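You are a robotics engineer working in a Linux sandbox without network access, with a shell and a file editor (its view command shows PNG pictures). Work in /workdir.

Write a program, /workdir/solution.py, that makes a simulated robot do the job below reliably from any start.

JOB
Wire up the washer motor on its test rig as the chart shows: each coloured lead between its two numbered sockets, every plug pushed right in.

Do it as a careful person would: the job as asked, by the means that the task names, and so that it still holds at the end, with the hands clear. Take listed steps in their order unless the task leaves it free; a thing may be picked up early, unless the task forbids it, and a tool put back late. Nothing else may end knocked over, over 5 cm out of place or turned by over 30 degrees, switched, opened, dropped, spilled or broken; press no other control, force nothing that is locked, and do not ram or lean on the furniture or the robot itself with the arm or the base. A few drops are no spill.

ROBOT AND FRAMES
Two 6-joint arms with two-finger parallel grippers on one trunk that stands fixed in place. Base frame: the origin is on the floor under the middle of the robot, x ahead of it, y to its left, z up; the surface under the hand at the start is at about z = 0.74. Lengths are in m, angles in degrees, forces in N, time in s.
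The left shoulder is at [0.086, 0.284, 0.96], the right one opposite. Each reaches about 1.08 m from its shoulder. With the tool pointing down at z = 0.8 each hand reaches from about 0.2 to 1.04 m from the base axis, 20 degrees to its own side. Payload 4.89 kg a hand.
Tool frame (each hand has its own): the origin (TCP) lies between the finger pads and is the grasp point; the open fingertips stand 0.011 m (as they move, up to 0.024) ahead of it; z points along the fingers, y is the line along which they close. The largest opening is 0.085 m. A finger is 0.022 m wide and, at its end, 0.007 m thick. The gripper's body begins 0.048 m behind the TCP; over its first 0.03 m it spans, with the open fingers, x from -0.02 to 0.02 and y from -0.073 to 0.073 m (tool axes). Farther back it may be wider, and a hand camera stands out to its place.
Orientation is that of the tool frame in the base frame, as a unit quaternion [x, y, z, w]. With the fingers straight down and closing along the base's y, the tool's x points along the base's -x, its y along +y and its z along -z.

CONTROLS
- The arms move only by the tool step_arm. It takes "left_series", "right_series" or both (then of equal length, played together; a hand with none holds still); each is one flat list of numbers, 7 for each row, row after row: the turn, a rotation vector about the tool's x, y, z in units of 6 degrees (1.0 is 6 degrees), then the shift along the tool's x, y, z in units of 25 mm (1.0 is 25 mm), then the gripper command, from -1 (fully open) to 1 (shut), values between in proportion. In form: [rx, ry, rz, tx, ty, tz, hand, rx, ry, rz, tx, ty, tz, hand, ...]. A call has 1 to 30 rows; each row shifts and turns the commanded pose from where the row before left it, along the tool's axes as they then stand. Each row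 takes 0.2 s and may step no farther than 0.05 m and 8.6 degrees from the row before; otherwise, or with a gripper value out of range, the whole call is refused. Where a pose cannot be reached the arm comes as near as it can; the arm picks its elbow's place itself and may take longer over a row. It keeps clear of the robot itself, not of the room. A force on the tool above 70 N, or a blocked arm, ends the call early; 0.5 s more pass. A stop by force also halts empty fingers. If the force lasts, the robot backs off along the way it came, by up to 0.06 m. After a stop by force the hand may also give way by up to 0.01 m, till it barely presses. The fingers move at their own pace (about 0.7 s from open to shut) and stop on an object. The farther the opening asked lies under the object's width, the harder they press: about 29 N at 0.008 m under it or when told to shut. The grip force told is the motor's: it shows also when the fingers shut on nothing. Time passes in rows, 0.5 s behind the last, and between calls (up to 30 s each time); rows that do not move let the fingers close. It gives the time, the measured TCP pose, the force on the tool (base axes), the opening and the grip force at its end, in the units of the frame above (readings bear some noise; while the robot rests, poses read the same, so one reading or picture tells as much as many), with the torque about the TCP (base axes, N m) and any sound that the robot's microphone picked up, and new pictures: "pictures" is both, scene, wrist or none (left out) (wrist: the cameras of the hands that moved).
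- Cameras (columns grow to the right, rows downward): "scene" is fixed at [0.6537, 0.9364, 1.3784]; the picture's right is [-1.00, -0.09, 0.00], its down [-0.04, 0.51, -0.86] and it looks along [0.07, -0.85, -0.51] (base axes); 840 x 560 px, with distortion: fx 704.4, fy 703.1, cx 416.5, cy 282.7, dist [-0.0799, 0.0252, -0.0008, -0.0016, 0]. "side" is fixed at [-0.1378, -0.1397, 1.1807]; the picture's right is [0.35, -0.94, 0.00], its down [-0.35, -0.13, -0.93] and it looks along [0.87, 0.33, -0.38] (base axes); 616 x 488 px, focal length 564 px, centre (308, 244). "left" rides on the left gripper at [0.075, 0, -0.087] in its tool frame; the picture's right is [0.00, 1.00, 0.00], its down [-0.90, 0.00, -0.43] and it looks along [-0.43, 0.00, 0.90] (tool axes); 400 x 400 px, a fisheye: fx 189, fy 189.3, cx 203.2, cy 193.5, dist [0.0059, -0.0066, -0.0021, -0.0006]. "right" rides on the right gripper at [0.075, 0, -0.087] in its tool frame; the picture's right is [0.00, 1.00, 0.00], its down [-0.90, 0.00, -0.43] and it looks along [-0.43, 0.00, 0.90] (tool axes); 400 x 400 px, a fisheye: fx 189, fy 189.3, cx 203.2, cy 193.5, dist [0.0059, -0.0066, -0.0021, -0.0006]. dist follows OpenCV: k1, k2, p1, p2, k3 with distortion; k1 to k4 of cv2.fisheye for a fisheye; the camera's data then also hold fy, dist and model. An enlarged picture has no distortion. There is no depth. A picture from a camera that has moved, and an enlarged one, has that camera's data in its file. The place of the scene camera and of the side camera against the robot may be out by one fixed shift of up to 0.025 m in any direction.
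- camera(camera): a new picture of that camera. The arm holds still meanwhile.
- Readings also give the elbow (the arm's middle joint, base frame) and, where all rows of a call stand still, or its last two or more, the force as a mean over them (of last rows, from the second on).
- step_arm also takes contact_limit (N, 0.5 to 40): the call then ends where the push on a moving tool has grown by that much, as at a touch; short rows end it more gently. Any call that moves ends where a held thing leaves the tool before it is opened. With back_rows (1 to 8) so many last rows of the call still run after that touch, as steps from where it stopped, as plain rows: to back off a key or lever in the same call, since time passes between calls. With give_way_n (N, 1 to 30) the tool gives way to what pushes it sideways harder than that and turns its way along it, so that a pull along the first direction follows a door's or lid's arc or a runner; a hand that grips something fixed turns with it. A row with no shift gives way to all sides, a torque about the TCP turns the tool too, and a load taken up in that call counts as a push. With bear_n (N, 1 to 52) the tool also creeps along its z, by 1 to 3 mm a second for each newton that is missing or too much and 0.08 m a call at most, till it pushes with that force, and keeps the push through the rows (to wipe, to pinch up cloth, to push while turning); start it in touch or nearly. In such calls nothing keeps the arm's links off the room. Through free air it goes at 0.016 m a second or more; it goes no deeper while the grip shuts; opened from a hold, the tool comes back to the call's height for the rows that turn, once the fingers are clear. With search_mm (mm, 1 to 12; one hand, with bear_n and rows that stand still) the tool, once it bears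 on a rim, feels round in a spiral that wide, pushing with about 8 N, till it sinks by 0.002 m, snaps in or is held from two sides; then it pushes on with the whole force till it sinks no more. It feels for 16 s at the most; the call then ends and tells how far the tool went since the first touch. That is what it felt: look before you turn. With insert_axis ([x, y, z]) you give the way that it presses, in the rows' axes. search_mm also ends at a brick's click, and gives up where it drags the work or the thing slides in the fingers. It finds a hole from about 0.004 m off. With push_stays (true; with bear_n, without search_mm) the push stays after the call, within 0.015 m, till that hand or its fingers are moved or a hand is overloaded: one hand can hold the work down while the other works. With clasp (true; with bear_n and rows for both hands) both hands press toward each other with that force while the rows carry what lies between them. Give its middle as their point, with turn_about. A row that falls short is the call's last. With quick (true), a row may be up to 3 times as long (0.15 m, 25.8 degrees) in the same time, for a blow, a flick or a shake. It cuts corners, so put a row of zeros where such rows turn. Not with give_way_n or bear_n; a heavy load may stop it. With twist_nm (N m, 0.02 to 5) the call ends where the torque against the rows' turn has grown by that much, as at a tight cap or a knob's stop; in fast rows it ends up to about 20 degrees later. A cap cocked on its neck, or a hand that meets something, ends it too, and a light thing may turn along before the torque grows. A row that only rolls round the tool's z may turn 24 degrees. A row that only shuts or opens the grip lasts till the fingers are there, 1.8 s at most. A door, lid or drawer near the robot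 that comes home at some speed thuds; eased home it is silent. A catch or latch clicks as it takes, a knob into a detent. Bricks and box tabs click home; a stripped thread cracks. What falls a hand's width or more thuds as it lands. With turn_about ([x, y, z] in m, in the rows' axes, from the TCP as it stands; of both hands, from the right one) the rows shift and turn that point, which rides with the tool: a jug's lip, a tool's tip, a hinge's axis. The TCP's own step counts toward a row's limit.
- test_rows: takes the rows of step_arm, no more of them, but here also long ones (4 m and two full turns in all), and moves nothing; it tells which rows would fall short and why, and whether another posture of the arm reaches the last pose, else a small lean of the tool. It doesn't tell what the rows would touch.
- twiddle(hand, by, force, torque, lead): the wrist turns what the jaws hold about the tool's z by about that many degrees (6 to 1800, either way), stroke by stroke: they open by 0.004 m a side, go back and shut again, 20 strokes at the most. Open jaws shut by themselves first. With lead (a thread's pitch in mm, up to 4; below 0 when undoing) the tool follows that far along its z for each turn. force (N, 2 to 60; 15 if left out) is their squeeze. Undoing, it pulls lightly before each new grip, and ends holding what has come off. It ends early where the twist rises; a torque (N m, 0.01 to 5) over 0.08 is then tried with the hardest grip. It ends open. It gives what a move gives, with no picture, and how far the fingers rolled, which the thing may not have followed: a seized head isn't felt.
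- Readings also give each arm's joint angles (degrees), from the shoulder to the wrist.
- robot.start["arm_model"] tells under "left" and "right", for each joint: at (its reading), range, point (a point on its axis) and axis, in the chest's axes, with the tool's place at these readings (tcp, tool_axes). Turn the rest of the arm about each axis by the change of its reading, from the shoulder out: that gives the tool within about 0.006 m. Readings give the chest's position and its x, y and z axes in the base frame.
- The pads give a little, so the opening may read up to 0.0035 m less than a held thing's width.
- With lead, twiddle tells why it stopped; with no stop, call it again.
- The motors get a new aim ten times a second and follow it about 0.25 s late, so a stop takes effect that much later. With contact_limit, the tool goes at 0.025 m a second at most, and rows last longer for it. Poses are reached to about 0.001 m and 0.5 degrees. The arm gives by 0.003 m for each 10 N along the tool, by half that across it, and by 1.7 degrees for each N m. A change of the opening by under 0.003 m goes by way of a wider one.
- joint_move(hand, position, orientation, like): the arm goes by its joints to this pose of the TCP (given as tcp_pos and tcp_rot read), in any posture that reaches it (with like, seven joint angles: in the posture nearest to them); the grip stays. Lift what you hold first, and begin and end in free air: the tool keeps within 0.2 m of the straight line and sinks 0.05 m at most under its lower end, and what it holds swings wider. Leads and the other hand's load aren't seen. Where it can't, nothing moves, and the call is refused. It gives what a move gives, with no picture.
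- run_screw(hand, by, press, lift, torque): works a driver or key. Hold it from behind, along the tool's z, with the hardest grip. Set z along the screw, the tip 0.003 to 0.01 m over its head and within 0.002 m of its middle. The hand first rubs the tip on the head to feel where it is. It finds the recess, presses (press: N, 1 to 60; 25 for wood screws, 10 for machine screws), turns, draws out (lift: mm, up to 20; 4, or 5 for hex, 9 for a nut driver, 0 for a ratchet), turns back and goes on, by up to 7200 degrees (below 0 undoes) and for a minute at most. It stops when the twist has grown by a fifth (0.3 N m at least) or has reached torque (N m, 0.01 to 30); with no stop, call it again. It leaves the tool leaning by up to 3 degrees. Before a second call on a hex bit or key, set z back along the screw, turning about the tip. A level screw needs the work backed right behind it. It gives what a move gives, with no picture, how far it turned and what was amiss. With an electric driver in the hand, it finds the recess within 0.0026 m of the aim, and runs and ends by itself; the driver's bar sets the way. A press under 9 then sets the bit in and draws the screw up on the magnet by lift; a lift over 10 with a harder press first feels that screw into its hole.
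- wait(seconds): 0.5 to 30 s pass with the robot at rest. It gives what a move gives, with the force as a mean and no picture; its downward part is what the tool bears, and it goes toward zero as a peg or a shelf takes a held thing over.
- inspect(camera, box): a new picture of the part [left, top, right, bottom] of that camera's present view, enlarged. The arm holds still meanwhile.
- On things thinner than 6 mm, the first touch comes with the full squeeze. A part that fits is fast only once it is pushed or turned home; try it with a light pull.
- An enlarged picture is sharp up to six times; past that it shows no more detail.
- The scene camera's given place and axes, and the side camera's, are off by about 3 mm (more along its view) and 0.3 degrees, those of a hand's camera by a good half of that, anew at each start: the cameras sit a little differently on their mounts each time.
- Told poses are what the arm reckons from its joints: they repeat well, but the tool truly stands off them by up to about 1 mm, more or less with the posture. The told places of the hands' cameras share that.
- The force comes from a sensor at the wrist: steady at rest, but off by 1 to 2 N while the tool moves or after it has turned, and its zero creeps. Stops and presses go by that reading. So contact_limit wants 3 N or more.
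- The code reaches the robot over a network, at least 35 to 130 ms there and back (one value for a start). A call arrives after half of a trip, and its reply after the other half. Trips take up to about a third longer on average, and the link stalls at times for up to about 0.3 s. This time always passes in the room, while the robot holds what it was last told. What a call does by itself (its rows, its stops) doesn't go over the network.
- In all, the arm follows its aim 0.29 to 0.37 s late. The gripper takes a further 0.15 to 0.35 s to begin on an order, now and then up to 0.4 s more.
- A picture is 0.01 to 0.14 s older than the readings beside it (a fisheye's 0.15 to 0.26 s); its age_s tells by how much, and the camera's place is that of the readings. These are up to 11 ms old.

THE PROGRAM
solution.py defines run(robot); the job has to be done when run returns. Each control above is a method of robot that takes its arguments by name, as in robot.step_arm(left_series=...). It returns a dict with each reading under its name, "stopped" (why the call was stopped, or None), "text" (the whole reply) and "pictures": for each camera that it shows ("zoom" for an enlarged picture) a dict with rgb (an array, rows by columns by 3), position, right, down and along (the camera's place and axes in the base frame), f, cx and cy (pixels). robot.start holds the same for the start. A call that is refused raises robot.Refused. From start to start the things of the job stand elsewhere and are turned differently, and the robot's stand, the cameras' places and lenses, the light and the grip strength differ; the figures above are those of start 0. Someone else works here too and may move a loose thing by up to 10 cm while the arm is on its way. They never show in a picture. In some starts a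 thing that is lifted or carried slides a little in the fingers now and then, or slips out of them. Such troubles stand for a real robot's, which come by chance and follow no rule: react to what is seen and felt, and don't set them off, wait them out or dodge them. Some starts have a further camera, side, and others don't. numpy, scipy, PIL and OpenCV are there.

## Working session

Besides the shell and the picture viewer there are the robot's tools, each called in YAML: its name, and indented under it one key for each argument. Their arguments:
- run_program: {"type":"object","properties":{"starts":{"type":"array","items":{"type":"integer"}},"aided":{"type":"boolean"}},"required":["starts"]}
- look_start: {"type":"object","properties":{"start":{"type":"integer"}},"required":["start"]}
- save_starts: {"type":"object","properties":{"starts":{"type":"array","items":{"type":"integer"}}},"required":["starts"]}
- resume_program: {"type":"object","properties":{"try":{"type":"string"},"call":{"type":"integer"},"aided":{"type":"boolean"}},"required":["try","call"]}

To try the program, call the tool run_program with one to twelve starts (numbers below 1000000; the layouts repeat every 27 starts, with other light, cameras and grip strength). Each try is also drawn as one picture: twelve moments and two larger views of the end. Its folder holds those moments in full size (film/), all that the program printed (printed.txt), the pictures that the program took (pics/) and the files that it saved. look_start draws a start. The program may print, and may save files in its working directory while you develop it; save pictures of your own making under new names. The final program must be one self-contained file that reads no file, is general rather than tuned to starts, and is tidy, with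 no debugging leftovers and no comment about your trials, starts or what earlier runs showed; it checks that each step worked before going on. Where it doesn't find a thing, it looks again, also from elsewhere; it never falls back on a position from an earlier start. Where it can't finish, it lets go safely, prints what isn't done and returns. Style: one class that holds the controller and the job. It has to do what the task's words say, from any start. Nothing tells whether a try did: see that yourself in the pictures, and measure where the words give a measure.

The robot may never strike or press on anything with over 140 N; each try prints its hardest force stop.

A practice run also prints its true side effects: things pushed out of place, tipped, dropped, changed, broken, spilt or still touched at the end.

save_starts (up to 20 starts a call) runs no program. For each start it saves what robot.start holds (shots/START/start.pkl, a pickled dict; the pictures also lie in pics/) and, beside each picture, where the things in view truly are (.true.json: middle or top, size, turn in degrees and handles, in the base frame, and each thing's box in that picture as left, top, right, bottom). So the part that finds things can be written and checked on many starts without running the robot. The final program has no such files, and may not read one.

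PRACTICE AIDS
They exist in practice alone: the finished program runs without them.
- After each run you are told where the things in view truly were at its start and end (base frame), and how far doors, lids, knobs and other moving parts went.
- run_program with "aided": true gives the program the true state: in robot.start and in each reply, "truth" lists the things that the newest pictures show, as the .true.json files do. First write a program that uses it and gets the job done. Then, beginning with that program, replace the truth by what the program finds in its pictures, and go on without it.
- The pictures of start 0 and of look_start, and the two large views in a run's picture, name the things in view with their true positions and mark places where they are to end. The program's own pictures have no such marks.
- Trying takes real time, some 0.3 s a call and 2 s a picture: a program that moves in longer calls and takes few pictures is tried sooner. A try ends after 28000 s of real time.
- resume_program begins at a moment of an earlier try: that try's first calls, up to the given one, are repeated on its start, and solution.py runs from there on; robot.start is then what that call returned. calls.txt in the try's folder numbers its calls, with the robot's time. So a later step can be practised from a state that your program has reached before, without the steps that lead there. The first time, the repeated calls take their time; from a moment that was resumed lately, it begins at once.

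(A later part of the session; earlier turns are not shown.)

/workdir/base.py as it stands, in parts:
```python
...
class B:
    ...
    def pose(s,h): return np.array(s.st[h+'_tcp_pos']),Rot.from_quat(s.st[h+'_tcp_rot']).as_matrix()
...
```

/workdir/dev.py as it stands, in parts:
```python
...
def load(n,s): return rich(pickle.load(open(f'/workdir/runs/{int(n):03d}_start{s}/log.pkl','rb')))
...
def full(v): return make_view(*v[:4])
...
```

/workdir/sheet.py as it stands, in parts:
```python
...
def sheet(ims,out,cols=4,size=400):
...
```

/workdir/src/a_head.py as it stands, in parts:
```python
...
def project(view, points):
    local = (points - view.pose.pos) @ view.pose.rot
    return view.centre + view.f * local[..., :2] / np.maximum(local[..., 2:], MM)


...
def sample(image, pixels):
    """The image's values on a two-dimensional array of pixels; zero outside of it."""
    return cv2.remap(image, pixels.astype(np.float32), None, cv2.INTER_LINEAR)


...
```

```bash
cd /workdir && cat src/d_plugs.py src/m_stage1.py src/z_dev.py dev.py sheet.py
```

```text
# ---------------------------------------------------------------- seeing leads

def ramp(value, zero, one):
    return np.clip((value - zero) / (one - zero), 0, 1).astype(np.float32)


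def make_view(rgb, pose, f, centre):
    """A picture with, for each paint, a soft mask and an image in which its edges stand out."""
    smooth = cv2.GaussianBlur(rgb.astype(np.float32), (0, 0), 0.7) + 1
    grey = smooth.mean(axis=2)
    lit = grey >= np.median(grey)
    smooth /= np.median(smooth[lit] / grey[lit, None], axis=0)
    hue, saturation, top = cv2.split(cv2.cvtColor(smooth, cv2.COLOR_RGB2HSV))
    bottom = smooth.min(axis=2)
    vivid = ramp(saturation, 0.15, 0.4) * ramp(top - bottom, 10, 24)
    nearest = np.argmin([abs((hue - h + 180) % 360 - 180) for h in HUES.values()], axis=0)
    masks = {paint: vivid * (nearest == k) for k, paint in enumerate(HUES)}
    contrasts = dict(masks, white=np.log(bottom) / 0.25, black=-np.log(top) / 0.6,
                     brass=vivid * ramp(abs(hue - 44), 20, 13))
    ground = cv2.medianBlur(np.minimum(grey, 255).astype(np.uint8), 61).astype(np.float32)
    masks["white"] = ramp(bottom / ground, 1.06, 1.18)
    masks["black"] = ramp(top / np.maximum(ground, np.median(grey)), 0.55, 0.4) * (1 - vivid)
    return View(rgb, pose, f, centre, masks, contrasts)


def plug_score(view, colour, faces, axes, slack, pin=True):
    """How well the outline of a plug in each of the poses fits the view, from 0 to 1.

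    Compares the picture `slack` inside of the outline with the picture as far outside of it.
    """
    faces, axes = faces[:, None], axes[:, None]
    sight = unit(faces - view.pose.pos)
    side = unit(np.cross(axes, sight))
    ahead = np.cross(sight, side)
    squash = np.sum(axes * sight, axis=2, keepdims=True)
    across = np.cross(axes, side) * np.sign(squash)

    def outline_score(outline, paint):
        station, radius, angle = np.tile(outline, (2, 1)).T[..., None]
        cos = np.cos(np.radians(angle)) * np.repeat([[1], [-1]], len(outline), axis=0)
        sin = np.sin(np.radians(angle))
        points = faces + MM * (station * axes + radius * (cos * side + sin * across))
        normals = unit(sin * ahead + (abs(squash) + 0.05) * cos * side)
        inner, outer = (sample(view.contrasts[paint], project(view, points + way * slack * normals))
                        for way in (-1, 1))
        return np.tanh(1.5 * (inner - outer)).clip(-0.2).mean(axis=1) / np.tanh(1.5)

    spine = faces - MM * np.arange(3, 38, 4)[:, None] * axes
    body = (0.7 * outline_score(BODY_OUTLINE, colour)
            + 0.3 * sample(view.masks[colour], project(view, spine)).mean(axis=1))
    return 0.7 * body + 0.3 * outline_score(PIN_OUTLINE, "brass") if pin else body


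def find_plugs(view, colour):
    """The loose plugs of a colour in one view, taken to lie flat on the bench; the best first."""
    rows, cols = np.mgrid[:view.rgb.shape[0]:2, :view.rgb.shape[1]:2].reshape(2, -1)
    spots = on_plane(view, np.c_[cols, rows], 2, PLUG_RADIUS)
    pixel = (spots - view.pose.pos) @ view.pose.rot[:, 2] / view.f
    solid = cv2.morphologyEx(view.masks[colour], cv2.MORPH_CLOSE, np.ones((3, 3))) > 0.4
    depth, to_brass = (pixel * cv2.distanceTransform(np.uint8(mask), cv2.DIST_L2, 3)[rows, cols]
                       for mask in (solid, view.contrasts["brass"] < 0.3))
    spots = spots[(depth > 3 * MM) & (to_brass < 25 * MM) & (spots[:, 0] < 0.02)][:1500]
    if not len(spots):
        return []
    angles = np.radians(np.arange(0, 360, 7.5))
    axes = np.c_[np.cos(angles), np.sin(angles), 0 * angles]
    scores = np.array([plug_score(view, colour, spots + 12 * MM * axis, axis[None], 1.5 * MM)
                       for axis in axes])
    plugs = []
    while scores.max() > 0.45 and len(plugs) < 4:
        way, spot = np.unravel_index(scores.argmax(), scores.shape)
        plugs.append(Plug(colour, spots[spot] + 12 * MM * axes[way], axes[way], scores.max()))
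        apart = spots - spots[spot]
        along, aside = abs(apart @ axes[way]), abs(apart @ np.cross(Z, axes[way]))
        scores[:, (along < 25 * MM) & (aside < 7 * MM)] = 0
    return plugs


def fit_plug(views, plug, shift_spread, turn_spread, pull=0.0, pin=True):
    """The pose near the plug's that fits all views best, by a cross-entropy search.

    `pull` is the score lost for each square mm that the plug's middle strays.
    """
    side = unit(np.cross(Z, plug.axis))
    basis = np.array([plug.axis, side, np.cross(plug.axis, side)])

    def judge(p, slack):
        axes = unit(plug.axis + np.radians(p[:, 3:]) @ basis[1:])
        faces = plug.face + p[:, :3] @ basis + 15 * MM * (axes - plug.axis)
        scores = [plug_score(view, plug.colour, faces, axes, slack, pin) for view in views]
        return faces, axes, np.mean(scores, axis=0)

    random = np.random.default_rng(0)
    scale = np.r_[np.broadcast_to(shift_spread, 3), np.broadcast_to(turn_spread, 2)]
    mean, spread = np.zeros(5), np.eye(5)
    finest = max(0.3 * MM, 1.5 * np.linalg.norm(plug.face - views[0].pose.pos) / views[0].f)
    for slack in np.geomspace(1.6 * MM, finest, 12):
        tries = random.multivariate_normal(mean, spread, 500)
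        strayed = np.sum((tries * scale)[:, :3] ** 2, axis=1) / MM ** 2
        best = tries[np.argsort(judge(tries * scale, slack)[2] - pull * strayed)[-50:]]
        mean, spread = best.mean(axis=0), np.cov(best.T) + 0.1 * spread
    return Plug(plug.colour, *(value[0] for value in judge(mean[None] * scale, MM)))


def locate_plug(views, plug):
    """The pose in space of a plug that was found in the first of the views."""
    ends = project(views[0], plug.face + np.outer([12 * MM, -30 * MM], plug.axis))
    heights = np.arange(2, 70, 1.5) * MM
    fronts, backs = np.stack([on_plane(views[0], ends, 2, height) for height in heights], axis=1)
    axes = unit(fronts[:, None] - backs[None]).reshape(-1, 3)
    faces = (fronts[:, None] + backs[None]).reshape(-1, 3) / 2 + 9 * MM * axes
    best = np.argmax(sum(plug_score(view, plug.colour, faces, axes, 1.5 * MM) for view in views))
    return fit_plug(views, plug._replace(face=faces[best], axis=axes[best]), 1.5 * MM, 6)


def carve(views, middle, half_size):
    """The points over the bench that the views agree to be filled, for each paint."""
    side = np.arange(-half_size, half_size, 1.5 * MM)
    heights = np.arange(2, 52, 2) * MM
    grid = np.stack(np.meshgrid(middle[0] + side, middle[1] + side, heights), axis=-1)
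    points = grid[grid[..., 0] < -8 * MM]
    votes = np.zeros((len(points), 0), int)
    for view in views:
        layers = [np.full(view.rgb.shape[:2], 0.4)] + [view.masks[paint] for paint in PAINTS]
        labels = np.pad(np.argmax(layers, axis=0), 1, constant_values=-1)
        cols, rows = np.clip(np.round(project(view, points)) + 1, 0, len(labels) - 1).astype(int).T
        label = labels[rows, cols]
        points, votes = points[label != 0], np.c_[votes, label][label != 0]
    return {paint: points[np.sum(votes == k, axis=1) >= 2] for k, paint in enumerate(PAINTS, 1)}


class Trouble(Exception):
    pass

class MotorWiring:
    def __init__(self, robot):
        self.robot = robot
        self.state = dict(robot.start)
        self.lens = robot.start["pictures"]["left"]
        self.rig = Pose(BENCH_HEIGHT * Z, np.eye(3))
        self.mount = Pose(np.zeros(3), np.eye(3))
        self.aim = {hand: self.reading(hand) for hand in ("left", "right")}
        self.opening = MAX_OPENING

    def reading(self, hand):
        return Pose(np.array(self.state[f"{hand}_tcp_pos"]), Rotation.from_quat(self.state[f"{hand}_tcp_rot"]).as_matrix())

    def move(self, *poses, hand="left", step=0.03, **options):
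        rows = []
        for pose in poses:
            start, goal = self.aim[hand], chain(self.rig, pose)
            shift, twist = goal.pos - start.pos, turn_between(start.rot, goal.rot)
            count = int(max(np.linalg.norm(shift) / step, np.linalg.norm(twist) / 8)) + 1
            for k in range(count):
                rot = start.rot @ turn(twist * k / count)
                rows.append([*twist / count / 6, *rot.T @ shift / count / 0.025, 1 - 2 * self.opening / MAX_OPENING])
            self.aim[hand] = goal
        for k in range(0, len(rows), 30):
            self.state.update(self.robot.step_arm(**{f"{hand}_series": np.ravel(rows[k:k + 30]).tolist()}, **options))
        now = self.reading(hand)
        print('move', hand, pose.pos.round(3), ((now.pos - goal.pos) / MM).round(1), turn_between(goal.rot, now.rot).round(1), self.state['stopped'], self.state[hand + '_joint angles'])

    def enlarge(self, box):
        shot = self.robot.inspect(camera="left", box=[int(edge) for edge in box])["pictures"]["zoom"]
        axes = Rotation.from_matrix(np.transpose([shot["right"], shot["down"], shot["along"]]))
        pose = chain(chain(invert(self.rig), Pose(np.array(shot["position"]), axes.as_matrix())), self.mount)
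        return View(np.ascontiguousarray(shot["rgb"]), pose, shot["f"], np.array([shot["cx"], shot["cy"]]))

    def look(self, point, radius):
        tool = chain(invert(self.rig), self.reading("left"))
        local = (point - carry(tool, CAMERA_MOUNT)) @ tool.rot @ np.array([[0,1,0],[-.9025,0,-.4307],[-.4307,0,.9025]]).T
        off_axis = np.arctan2(np.hypot(*local[:2]), local[2])
        middle = np.array([self.lens["cx"], self.lens["cy"]]) + self.lens["f"] * off_axis * unit(local[:2])
        half = max(33, self.lens["f"] * np.arctan(radius / np.linalg.norm(local)))
        return self.enlarge(np.clip(np.r_[middle - half, middle + half], 0, 399))

    def eye_at(self, eye, rot):
        return Pose(eye - rot @ CAMERA_MOUNT, rot)

    def run(self):
        self.move(Pose(np.array([0.36, -0.5, 0.32]), hand_rot(0, 0)), hand="right")
        eye = np.array([0.5, 0.2, 0.36])
        places = []
        for heading in (-45, 0, 45):
            self.move(self.eye_at(eye, hand_rot(heading, 30)))
            for left in (78, 198):
                v = self.enlarge([left, 90, left + 130, 220]); LOG.append(('find', v))
                places += ring_candidates(v)
            found = match_socket_row(places, v.pose.pos)
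            print(len(places), found)
            if found: break
        self.rig = chain(self.rig, found)
        views = []
        for y, heading, tilt, roll, far in ((-.1, 0, 25, 0, .24), (0.0, -30, 30, 0, .19), (-.06, 0, 40, 0, .17), (-.12, 30, 20, 0, .19), (-.19, 0, 30, -25, .19), (-.26, -35, 20, 0, .19), (-.33, 0, 10, 0, .19),
                                            (-.38, 35, 35, 0, .19), (-.44, 0, 30, 25, .19), (-.5, -30, 35, 0, .19), (-.53, 20, 20, 0, .19)):
            rot = hand_rot(heading, tilt, roll)
            spot = y * Y + SOCKET_HEIGHT * Z
            self.move(self.eye_at(spot - far * rot @ [-.38, 0, .925], rot))
            LOG.append(('cal0', self.look(spot, .07)))
            self.state.update(self.robot.wait(seconds=.5)); LOG.append(('cal1', self.look(spot, .07)))
            self.state.update(self.robot.wait(seconds=1.5))
            views.append(self.look(spot, .07)); LOG.append(('cal', views[-1])); LOG.append(('tool',chain(invert(self.rig), self.reading("left"))))
        rig, mount, seen, miss = adjust(views)
        print('ADJ', rig, mount, seen, miss)
        self.rig, self.mount = chain(self.rig, rig), chain(self.mount, mount)
        LOG.append(('rig', (self.rig, self.mount)))
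        for w in (.085,.05,.025):
            self.opening=w
            p=self.eye_at(np.array([-.3, -.3, .25]), hand_rot(0, 0))
            self.move(p,p,p,p,p,p,p)
            tool = chain(invert(self.rig), self.reading("left"))
            LOG.append(('fing',(self.look(carry(tool,np.array([0,0,.01])),w/2+.012),tool,self.state['left_width'])))


LOG = []
def plain(o):
    if isinstance(o, View): o = o._replace(masks=None, contrasts=None)
    if isinstance(o, tuple) and hasattr(o, '_fields'): return {'_t': type(o).__name__, **{k: plain(v) for k, v in zip(o._fields, o)}}
    if isinstance(o, (tuple, list)): return [plain(v) for v in o]
    return o
def run(robot):
    import pickle
    np.set_printoptions(precision=4, suppress=True, linewidth=200)
    try:
        MotorWiring(robot).run()
    finally:
        pickle.dump(plain(LOG), open('log.pkl', 'wb'))
        print(' ' * 3000)
import sys,pickle,glob,json,re,time,importlib
sys.path.insert(0,'/workdir')
import numpy as np,cv2
import solution as S
from solution import *
from sheet import sheet
np.set_printoptions(precision=4,suppress=True,linewidth=200)
def rich(o):
    if isinstance(o,dict) and o.get('_t')=='View': return View(o['rgb'],rich(o['pose']),o['f'],o['centre'],None,None)
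    if isinstance(o,dict) and '_t' in o: return getattr(S,o['_t'])(**{k:rich(v) for k,v in o.items() if k!='_t'})
    if isinstance(o,list): return [rich(v) for v in o]
    return o
def load(n,s): return rich(pickle.load(open(f'/workdir/runs/{int(n):03d}_start{s}/log.pkl','rb')))
def truth(s,rig):
    T=[t for t in json.load(open(f'/workdir/shots/{s%27}/pics/000_scene.true.json'))['things'] if 'plug' in t['name']]
    out=[]
    for t in T:
        ax=turn((t['yaw']+90)*Z)[:,0];out.append((t['name'].split()[0],carry(invert(rig),np.array(t['centre'])+.0095*ax),rig.rot.T@ax))
    return out

def full(v): return make_view(*v[:4])
def draw(im,v,p,col=(0,255,255),k=1):
    sight=unit(p.face-v.pose.pos);side=unit(np.cross(p.axis,sight));ac=np.cross(p.axis,side)*np.sign(p.axis@sight)
    for s,r,a in BODY_OUTLINE+PIN_OUTLINE:
        for w in(-1,1):
            q=(project(v,p.face+MM*(s*p.axis+r*(w*np.cos(np.radians(a))*side+np.sin(np.radians(a))*ac)))+.5)*k-.5
            if abs(q).max()<1e4: cv2.circle(im,tuple((q*16).astype(int)),12,col,-1,cv2.LINE_AA,4)
PAL=np.array([(128,128,128),(0,160,0),(0,0,0),(255,255,255),(255,0,0),(0,0,255),(255,128,0),(255,255,0),(150,0,200),(0,255,255)],np.uint8)
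def labels(v): return PAL[np.argmax([np.full((400,400),.4)]+[v.masks[p] for p in PAINTS],0)]
import sys,pickle,cv2,numpy as np,glob,re
def sheet(ims,out,cols=4,size=400):
    T=[]
    for tag,im in ims:
        k=size/max(im.shape[:2]);im=cv2.resize(im,None,fx=k,fy=k,interpolation=cv2.INTER_AREA if k<1 else cv2.INTER_CUBIC)
        if im.ndim==2: im=np.dstack([im]*3)
        t=np.zeros((size,size,3),np.uint8);t[:im.shape[0],:im.shape[1]]=im[:size,:size,::-1]
        cv2.putText(t,str(tag),(3,14),0,.5,(0,0,0),3);cv2.putText(t,str(tag),(3,14),0,.5,(0,255,255),1);T.append(t)
    while len(T)%cols:T.append(T[0]*0)
    cv2.imwrite(out,np.vstack([np.hstack(T[i:i+cols]) for i in range(0,len(T),cols)]))
def load(n): return pickle.load(open(glob.glob(f'/workdir/runs/{int(n):03d}_*/log.pkl')[0],'rb'))
if __name__=='__main__':
    L=load(sys.argv[1]);pat=sys.argv[2] if len(sys.argv)>2 else '.'
    sheet([(f"{i} {e['tag']}",e['pic']['rgb']) for i,e in enumerate(L) if re.search(pat,f"{i} {e['tag']}")],'v/s.png',int(sys.argv[3]) if len(sys.argv)>3 else 4,int(sys.argv[4]) if len(sys.argv)>4 else 400)
```

```bash
cd /workdir && ls runs v && cat base.py && python3 - <<'E'
import pickle,glob
for f in sorted(glob.glob('runs/00[346]*/log.pkl')):
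    L=pickle.load(open(f,'rb'))
    print(f,len(L),[ (e['tag'] if isinstance(e,dict) else e[0]) for e in L])
E
nproc; free -g
```

```text
runs:
003_start0
004_start0
005_start0
006_start0
006_start10
006_start13
006_start17
006_start25
006_start3
007_start17
007_start25
007_start3

v:
m0.png
m12.png
m16.png
m20.png
m24.png
m4.png
m8.png
s.png
side.png
import numpy as np, cv2, pickle, time
from scipy.spatial.transform import Rotation as Rot
np.set_printoptions(precision=4,suppress=True,linewidth=200)
Z=np.array([0,0,1.])
def hd(yaw): return np.array([np.cos(np.radians(yaw)),np.sin(np.radians(yaw)),0])
def ori(yaw,tilt):
    d=hd(yaw);c,s=np.cos(np.radians(tilt)),np.sin(np.radians(tilt))
    z=-Z*c+d*s;x=-d*c-Z*s
    return np.array([x,np.cross(z,x),z]).T
class B:
    def __init__(s,robot):
        s.r=robot;s.st=dict(robot.start);s.g={h:1-2*min(s.st[h+'_width'],.085)/.085 for h in('left','right')};s.log=[];s.cmd={h:s.pose(h) for h in('left','right')}
    def pose(s,h): return np.array(s.st[h+'_tcp_pos']),Rot.from_quat(s.st[h+'_tcp_rot']).as_matrix()
    def up(s,r,tag=''):
        s.st.update(r)
        for c,p in r.get('pictures',{}).items():
            s.log.append(dict(tag=tag,cam=c,pic=p,st={k:v for k,v in s.st.items() if k not in('pictures','arm_model')}))
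        return r
    def rows(s,h,p1,R1,v=0.04,w=8):
        p0,R0=s.cmd[h]
        rv=Rot.from_matrix(R0.T@R1).as_rotvec()
        n=int(max(1,np.ceil(np.linalg.norm(p1-p0)/v),np.ceil(np.degrees(np.linalg.norm(rv))/w)))
        rows=[];R=R0
        for i in range(n):
            rows.append([*(np.degrees(rv)/n/6),*(R.T@(p1-p0)/n/.025),s.g[h]]);R=R@Rot.from_rotvec(rv/n).as_matrix()
        return rows
    def move(s,h,p1,R1=None,v=0.04,w=8,width=None,**kw):
        if width is not None: s.g[h]=float(np.clip(1-2*width/.085,-1,1))
        if R1 is None: R1=s.cmd[h][1]
        p1=np.array(p1,float);rows=s.rows(h,p1,R1,v,w)
        for i in range(0,len(rows),30):
            r=s.up(s.r.step_arm(**{h+'_series':[float(x) for row in rows[i:i+30] for x in row]},**kw))
            if r['stopped']: break
        p,R=s.pose(h);s.cmd[h]=(p,R) if r['stopped'] else (p1,R1)
        print(f"t{r['time']} move {h} to {p1} err {(p-p1)*1000} rot {np.degrees(Rot.from_matrix(R1.T@R).as_rotvec()).round(2)} F {r[h+'_wrist_force']} w {r[h+'_width']} gf {r[h+'_grasp_force']} stop {r['stopped']} {[l for l in r['text'].splitlines() if not l.startswith(('left','right','time','chest'))]}")
        return r
    def grip(s,h,width,n=1):
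        s.g[h]=float(np.clip(1-2*width/.085,-1,1))
        r=s.up(s.r.step_arm(**{h+'_series':[0,0,0,0,0,0,s.g[h]]*n}))
        print(f"t{r['time']} grip {width} w {r[h+'_width']} gf {r[h+'_grasp_force']} F {r[h+'_wrist_force']} {r['stopped']}")
        return r
    def cam(s,c,tag=''): return s.up(s.r.camera(camera=c),tag)['pictures'][c]
    def zoom(s,c,box,tag=''): return s.up(s.r.inspect(camera=c,box=[int(b) for b in box]),tag+':'+c)['pictures']['zoom']
    def save(s): pickle.dump(s.log,open('log.pkl','wb'))
runs/003_start0/log.pkl 16 ['s0', 's0:left', 'top0:left', 's1', 's1:left', 'z1:left', 'w1:left', 'r1:left', 'sc1:scene', 'top1:left', 's2', 's2:left', 'top2:left', 's3', 's3:left', 'top3:left']
runs/004_start0/log.pkl 12 ['top:left', 'pre:left', 'pre:left', 'down:left', 'shut:left', 'shut:scene', 'up:left', 'up:scene', 'up:side', 'at:left', 'at', 'at:scene']
runs/006_start0/log.pkl 31 ['find', 'find', 'cal', 'cal', 'cal', 'cal', 'cal', 'cal', 'cal', 'cal', 'cal', 'cal', 'cal', 'rig', 'survey', 'survey', 'survey', 'survey', 'survey', 'survey', 'survey', 'survey', 'survey', 'survey', 'survey', 'survey', 'survey', 'survey', 'survey', 'survey', 'survey']
runs/006_start10/log.pkl 31 ['find', 'find', 'cal', 'cal', 'cal', 'cal', 'cal', 'cal', 'cal', 'cal', 'cal', 'cal', 'cal', 'rig', 'survey', 'survey', 'survey', 'survey', 'survey', 'survey', 'survey', 'survey', 'survey', 'survey', 'survey', 'survey', 'survey', 'survey', 'survey', 'survey', 'survey']
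runs/006_start13/log.pkl 31 ['find', 'find', 'cal', 'cal', 'cal', 'cal', 'cal', 'cal', 'cal', 'cal', 'cal', 'cal', 'cal', 'rig', 'survey', 'survey', 'survey', 'survey', 'survey', 'survey', 'survey', 'survey', 'survey', 'survey', 'survey', 'survey', 'survey', 'survey', 'survey', 'survey', 'survey']
runs/006_start17/log.pkl 31 ['find', 'find', 'cal', 'cal', 'cal', 'cal', 'cal', 'cal', 'cal', 'cal', 'cal', 'cal', 'cal', 'rig', 'survey', 'survey', 'survey', 'survey', 'survey', 'survey', 'survey', 'survey', 'survey', 'survey', 'survey', 'survey', 'survey', 'survey', 'survey', 'survey', 'survey']
runs/006_start25/log.pkl 31 ['find', 'find', 'cal', 'cal', 'cal', 'cal', 'cal', 'cal', 'cal', 'cal', 'cal', 'cal', 'cal', 'rig', 'survey', 'survey', 'survey', 'survey', 'survey', 'survey', 'survey', 'survey', 'survey', 'survey', 'survey', 'survey', 'survey', 'survey', 'survey', 'survey', 'survey']
runs/006_start3/log.pkl 31 ['find', 'find', 'cal', 'cal', 'cal', 'cal', 'cal', 'cal', 'cal', 'cal', 'cal', 'cal', 'cal', 'rig', 'survey', 'survey', 'survey', 'survey', 'survey', 'survey', 'survey', 'survey', 'survey', 'survey', 'survey', 'survey', 'survey', 'survey', 'survey', 'survey', 'survey']
2
               total        used        free      shared  buff/cache   available
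Mem:               3           0           3           0           0           3
Swap:              0           0           0
```

```bash
cd /workdir && cat > t2.py <<'E'
from dev import *
ims=[]
for s in (0,3,10,13,17,25):
    L=load(6,s)
    V=[o for t,o in L if t=='survey']
    if s==0:
        for v in V: print(v.pose.pos, v.pose.rot[:,2], v.f, v.centre)
    # ortho mosaic
    xs=np.arange(0.12,-0.32,-.001);ys=np.arange(0.25,-0.72,-.001)
    P=xs[:,None,None]*X+ys[None,:,None]*Y+.005*Z
    best=np.full(P.shape[:2],-1.);im=np.zeros(P.shape,np.uint8)
    for v in V:
        px=project(v,P);d=np.minimum(px,399-px).min(-1)
        m=d>np.maximum(best,0);im[m]=sample(v.rgb,px)[m];best[m]=d[m]
    ims.append(im)
cv2.imwrite('v/s.png',np.vstack([np.hstack(ims[i:i+2]) for i in (0,2,4)])[...,::-1])
E
python3 t2.py
```

```text
[-0.1013 -0.6009  0.2492] [ 0.4296 -0.0045 -0.903 ] 93.2 [199.8 199.8]
[-0.1015 -0.5002  0.2495] [ 0.4297 -0.005  -0.9029] 93.2 [199.8 199.8]
[-0.1017 -0.4003  0.2499] [ 0.4296 -0.0047 -0.903 ] 93.2 [199.8 199.8]
[-0.1016 -0.3     0.2495] [ 0.4294 -0.0047 -0.9031] 93.2 [199.8 199.8]
[-0.1018 -0.2009  0.2497] [ 0.4296 -0.0048 -0.903 ] 93.2 [199.8 199.8]
[-0.1019 -0.1005  0.2503] [ 0.4293 -0.0045 -0.9031] 93.2 [199.8 199.8]
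[-0.1039 -0.0231  0.2497] [ 0.4332 -0.0014 -0.9013] 142.4 [ 94.3 305.3]
[-0.1044 -0.0203  0.2492] [ 0.4371  0.0042 -0.8994] 189.8 [ -7.1 406.7]
[-0.2246  0.0293  0.2492] [ 0.5127  0.001  -0.8586] 309.9 [ -4.8 293.8]
[-0.2246 -0.0709  0.2481] [ 0.512   0.0022 -0.859 ] 309.9 [ -4.8 293.8]
[-0.2246 -0.1709  0.2472] [ 0.512   0.0022 -0.859 ] 306.1 [ -4.7 293.2]
[-0.2243 -0.2707  0.2474] [ 0.5119  0.0023 -0.8591] 308.6 [ -4.8 295.2]
[-0.224  -0.3705  0.2464] [ 0.5119  0.0017 -0.859 ] 304.8 [ -4.7 293.6]
[-0.224  -0.4705  0.2456] [ 0.512   0.0017 -0.859 ] 304.8 [ -4.7 293.6]
[-0.2235 -0.5704  0.2446] [ 0.5114  0.0015 -0.8594] 299.9 [ -3.  292.7]
[-0.2231 -0.6706  0.2443] [ 0.5115  0.0012 -0.8593] 301.1 [ -4.6 293.1]
[-0.2233 -0.7706  0.2439] [ 0.5115  0.001  -0.8593] 301.1 [ -4.6 293.1]
```

View /workdir/v/s.png

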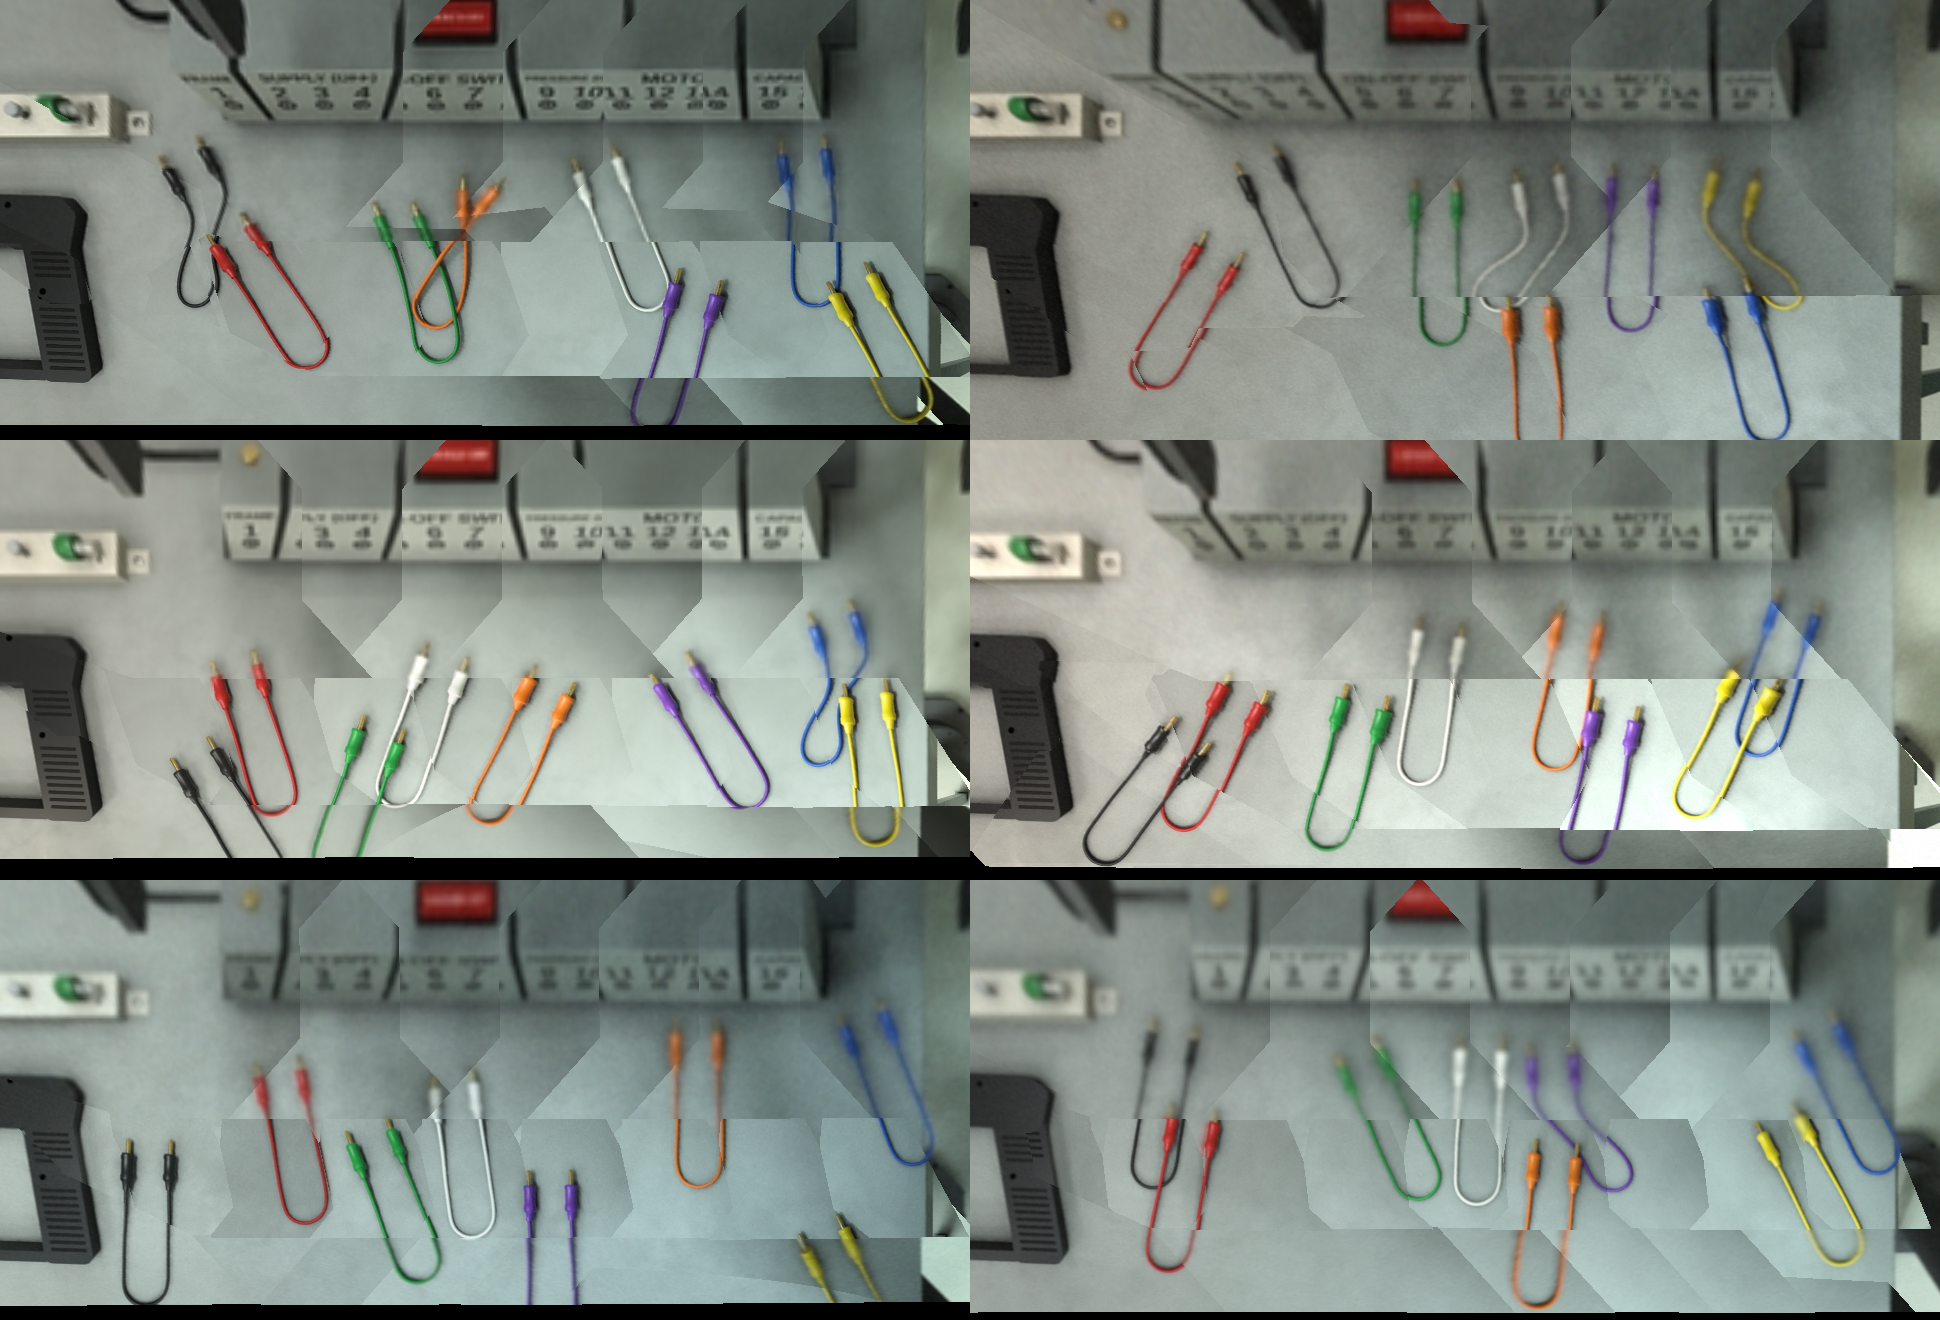

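```bash
cd /workdir && python3 - <<'E'
import pickle
from sheet import sheet
ims=[]
for f in ('runs/004_start0/log.pkl','runs/005_start0/log.pkl'):
    L=pickle.load(open(f,'rb'))
    ims+=[(e['tag'],e['pic']['rgb']) for e in L]
print([t for t,_ in ims])
sheet(ims[:20],'v/s.png',5,380)
E
cat runs/005_start0/printed.txt | cut -c1-260 | head -40
```

```text
['top:left', 'pre:left', 'pre:left', 'down:left', 'shut:left', 'shut:scene', 'up:left', 'up:scene', 'up:side', 'at:left', 'at', 'at:scene', 'k0:left', 'k4:left', 'k8:left', 'k12:left', 'k16:left', 'k20:left', 'end:left', 'end:scene', 'open:left', 'up:left', 'up:scene']
t33.7 move left to [0.8786 0.1809 0.8008] err [ 0.2086 -0.0086 -0.0674] rot [0.14 0.02 0.04] F [-0.5, 1.1, -1.1] w 0.0115 gf 28.7 stop None ['stops so far: 1, the hardest at 104 N']
  k -3 pos -2.85 F -1.1 0.4 -1.1
t34.7 move left to [0.8793 0.1802 0.8008] err [ 0.6015 -0.3015 -0.1674] rot [0.14 0.02 0.04] F [-0.9, 1.6, -1.4] w 0.0115 gf 28.9 stop None ['stops so far: 1, the hardest at 104 N']
  k -2 pos -1.36 F -1.8 0.5 -1.4
t35.7 move left to [0.88   0.1795 0.8008] err [ 0.8944 -0.3944 -0.0674] rot [0.14 0.02 0.04] F [-1.0, 1.5, -1.2] w 0.0115 gf 28.9 stop None ['stops so far: 1, the hardest at 104 N']
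  k -1 pos -0.09 F -1.8 0.4 -1.2
t36.7 move left to [0.8807 0.1788 0.8008] err [ 0.2873 -0.7873 -0.2674] rot [0.14 0.02 0.04] F [-0.6, 1.7, -1.5] w 0.0115 gf 28.9 stop None ['stops so far: 1, the hardest at 104 N']
  k 0 pos 0.76 F -1.6 0.8 -1.5
t37.8 move left to [0.8814 0.1781 0.8008] err [ 0.6802  0.0198 -0.2674] rot [0.14 0.02 0.04] F [-0.5, 1.1, -1.0] w 0.0115 gf 28.7 stop None ['stops so far: 1, the hardest at 104 N']
  k 1 pos 1.47 F -1.1 0.4 -1.0
t38.7 move left to [0.8821 0.1774 0.8008] err [-0.1269  0.3269 -0.0674] rot [0.14 0.02 0.04] F [-0.3, 2.5, -0.7] w 0.0115 gf 28.6 stop None ['stops so far: 1, the hardest at 104 N']
  k 2 pos 1.68 F -2.0 1.6 -0.7
t39.7 move left to [0.8828 0.1767 0.8008] err [0.166  0.034  0.4326] rot [ 0.11 -0.1   0.09] F [-0.3, 3.0, -0.3] w 0.0115 gf 28.2 stop None ['stops so far: 1, the hardest at 104 N']
  k 3 pos 3.09 F -2.3 1.9 -0.3
t40.7 move left to [0.8835 0.176  0.8008] err [0.1589 0.1411 0.1326] rot [ 0.12 -0.09  0.2 ] F [-1.6, 3.3, 0.3] w 0.0115 gf 28.4 stop None ['stops so far: 1, the hardest at 104 N']
  k 4 pos 4.01 F -3.5 1.2 0.3
t41.8 move left to [0.8842 0.1753 0.8008] err [0.1518 0.1482 0.2326] rot [ 0.12 -0.09  0.2 ] F [-3.0, 3.4, 1.2] w 0.0115 gf 28.5 stop None ['stops so far: 1, the hardest at 104 N']
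  k 5 pos 5.0 F -4.5 0.3 1.2
t42.8 move left to [0.885  0.1745 0.8008] err [ 0.3447 -0.1447  0.1326] rot [ 0.1  -0.08  0.05] F [-1.8, 4.1, 0.7] w 0.0115 gf 29.0 stop None ['stops so far: 1, the hardest at 104 N']
  k 6 pos 6.35 F -4.2 1.6 0.7
t43.7 move left to [0.8857 0.1738 0.8008] err [ 0.4376 -0.0376  0.0326] rot [ 0.12 -0.09  0.2 ] F [-2.6, 3.2, 1.0] w 0.0115 gf 28.7 stop None ['stops so far: 1, the hardest at 104 N']
  k 7 pos 7.34 F -4.1 0.4 1.0
t44.7 move left to [0.8864 0.1731 0.8008] err [ 0.6305 -0.2305  0.0326] rot [ 0.12 -0.09  0.2 ] F [-3.0, 3.1, 1.5] w 0.0115 gf 29.2 stop None ['stops so far: 1, the hardest at 104 N']
  k 8 pos 8.61 F -4.3 0.1 1.5
t45.8 move left to [0.8871 0.1724 0.8008] err [ 0.6234 -0.2234  0.2326] rot [ 0.12 -0.09  0.2 ] F [-3.9, 3.8, 1.1] w 0.0115 gf 28.6 stop None ['stops so far: 1, the hardest at 104 N']
  k 9 pos 9.6 F -5.4 -0.1 1.1
t46.8 move left to [0.8878 0.1717 0.8008] err [0.3162 0.1838 0.2326] rot [0.16 0.01 0.19] F [-4.6, 3.9, 1.3] w 0.0115 gf 28.9 stop None ['stops so far: 1, the hardest at 104 N']
  k 10 pos 10.09 F -6.0 -0.5 1.3
t47.8 move left to [0.8885 0.171  0.8008] err [-0.1909  0.4909  0.3326] rot [0.14 0.02 0.04] F [-4.9, 5.8, 1.2] w 0.0115 gf 28.9 stop None ['stops so far: 1, the hardest at 104 N']
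  k 11 pos 10.52 F -7.6 0.6 1.2
t48.8 move left to [0.8892 0.1703 0.8008] err [-0.198   0.698   0.2326] rot [0.21 0.12 0.19] F [-7.3, 5.4, 0.9] w 0.0115 gf 29.5 stop None ['stops so far: 1, the hardest at 104 N']
  k 12 pos 11.37 F -9.0 -1.3 0.9
t49.9 move left to [0.8899 0.1696 0.8008] err [-0.5051  1.1051  0.3326] rot [0.33 0.45 0.13] F [-8.3, 6.2, 1.5] w 0.0115 gf 28.8 stop None ['stops so far: 1, the hardest at 104 N']
  k 13 pos 11.86 F -10.3 -1.5 1.5
t50.8 move left to [0.8906 0.1689 0.8008] err [-0.2122  0.7122  0.2326] rot [0.18 0.38 0.14] F [-5.9, 6.2, 1.1] w 0.0115 gf 28.5 stop None ['stops so far: 1, the hardest at 104 N']
  k 14 pos 13.35 F -8.6 0.2 1.1
t51.8 move left to [0.8913 0.1682 0.8008] err [-0.1193  0.5193  0.4326] rot [0.39 0.3  0.12] F [-6.2, 5.7, 1.3] w 0.0115 gf 29.2 stop None ['heard: snap', 'stops so far: 1, the hardest at 104 N']
  k 15 pos 14.55 F -8.4 -0.4 1.3
t52.7 move left to [0.892  0.1675 0.8008] err [-0.1264  0.7264  0.5326] rot [0.39 0.3  0.12] F [-6.0, 6.0, 1.1] w 0.0115 gf 28.8 stop None ['stops so far: 1, the hardest at 104 N']
  k 16 pos 15.4 F -8.5 0.0 1.1
```

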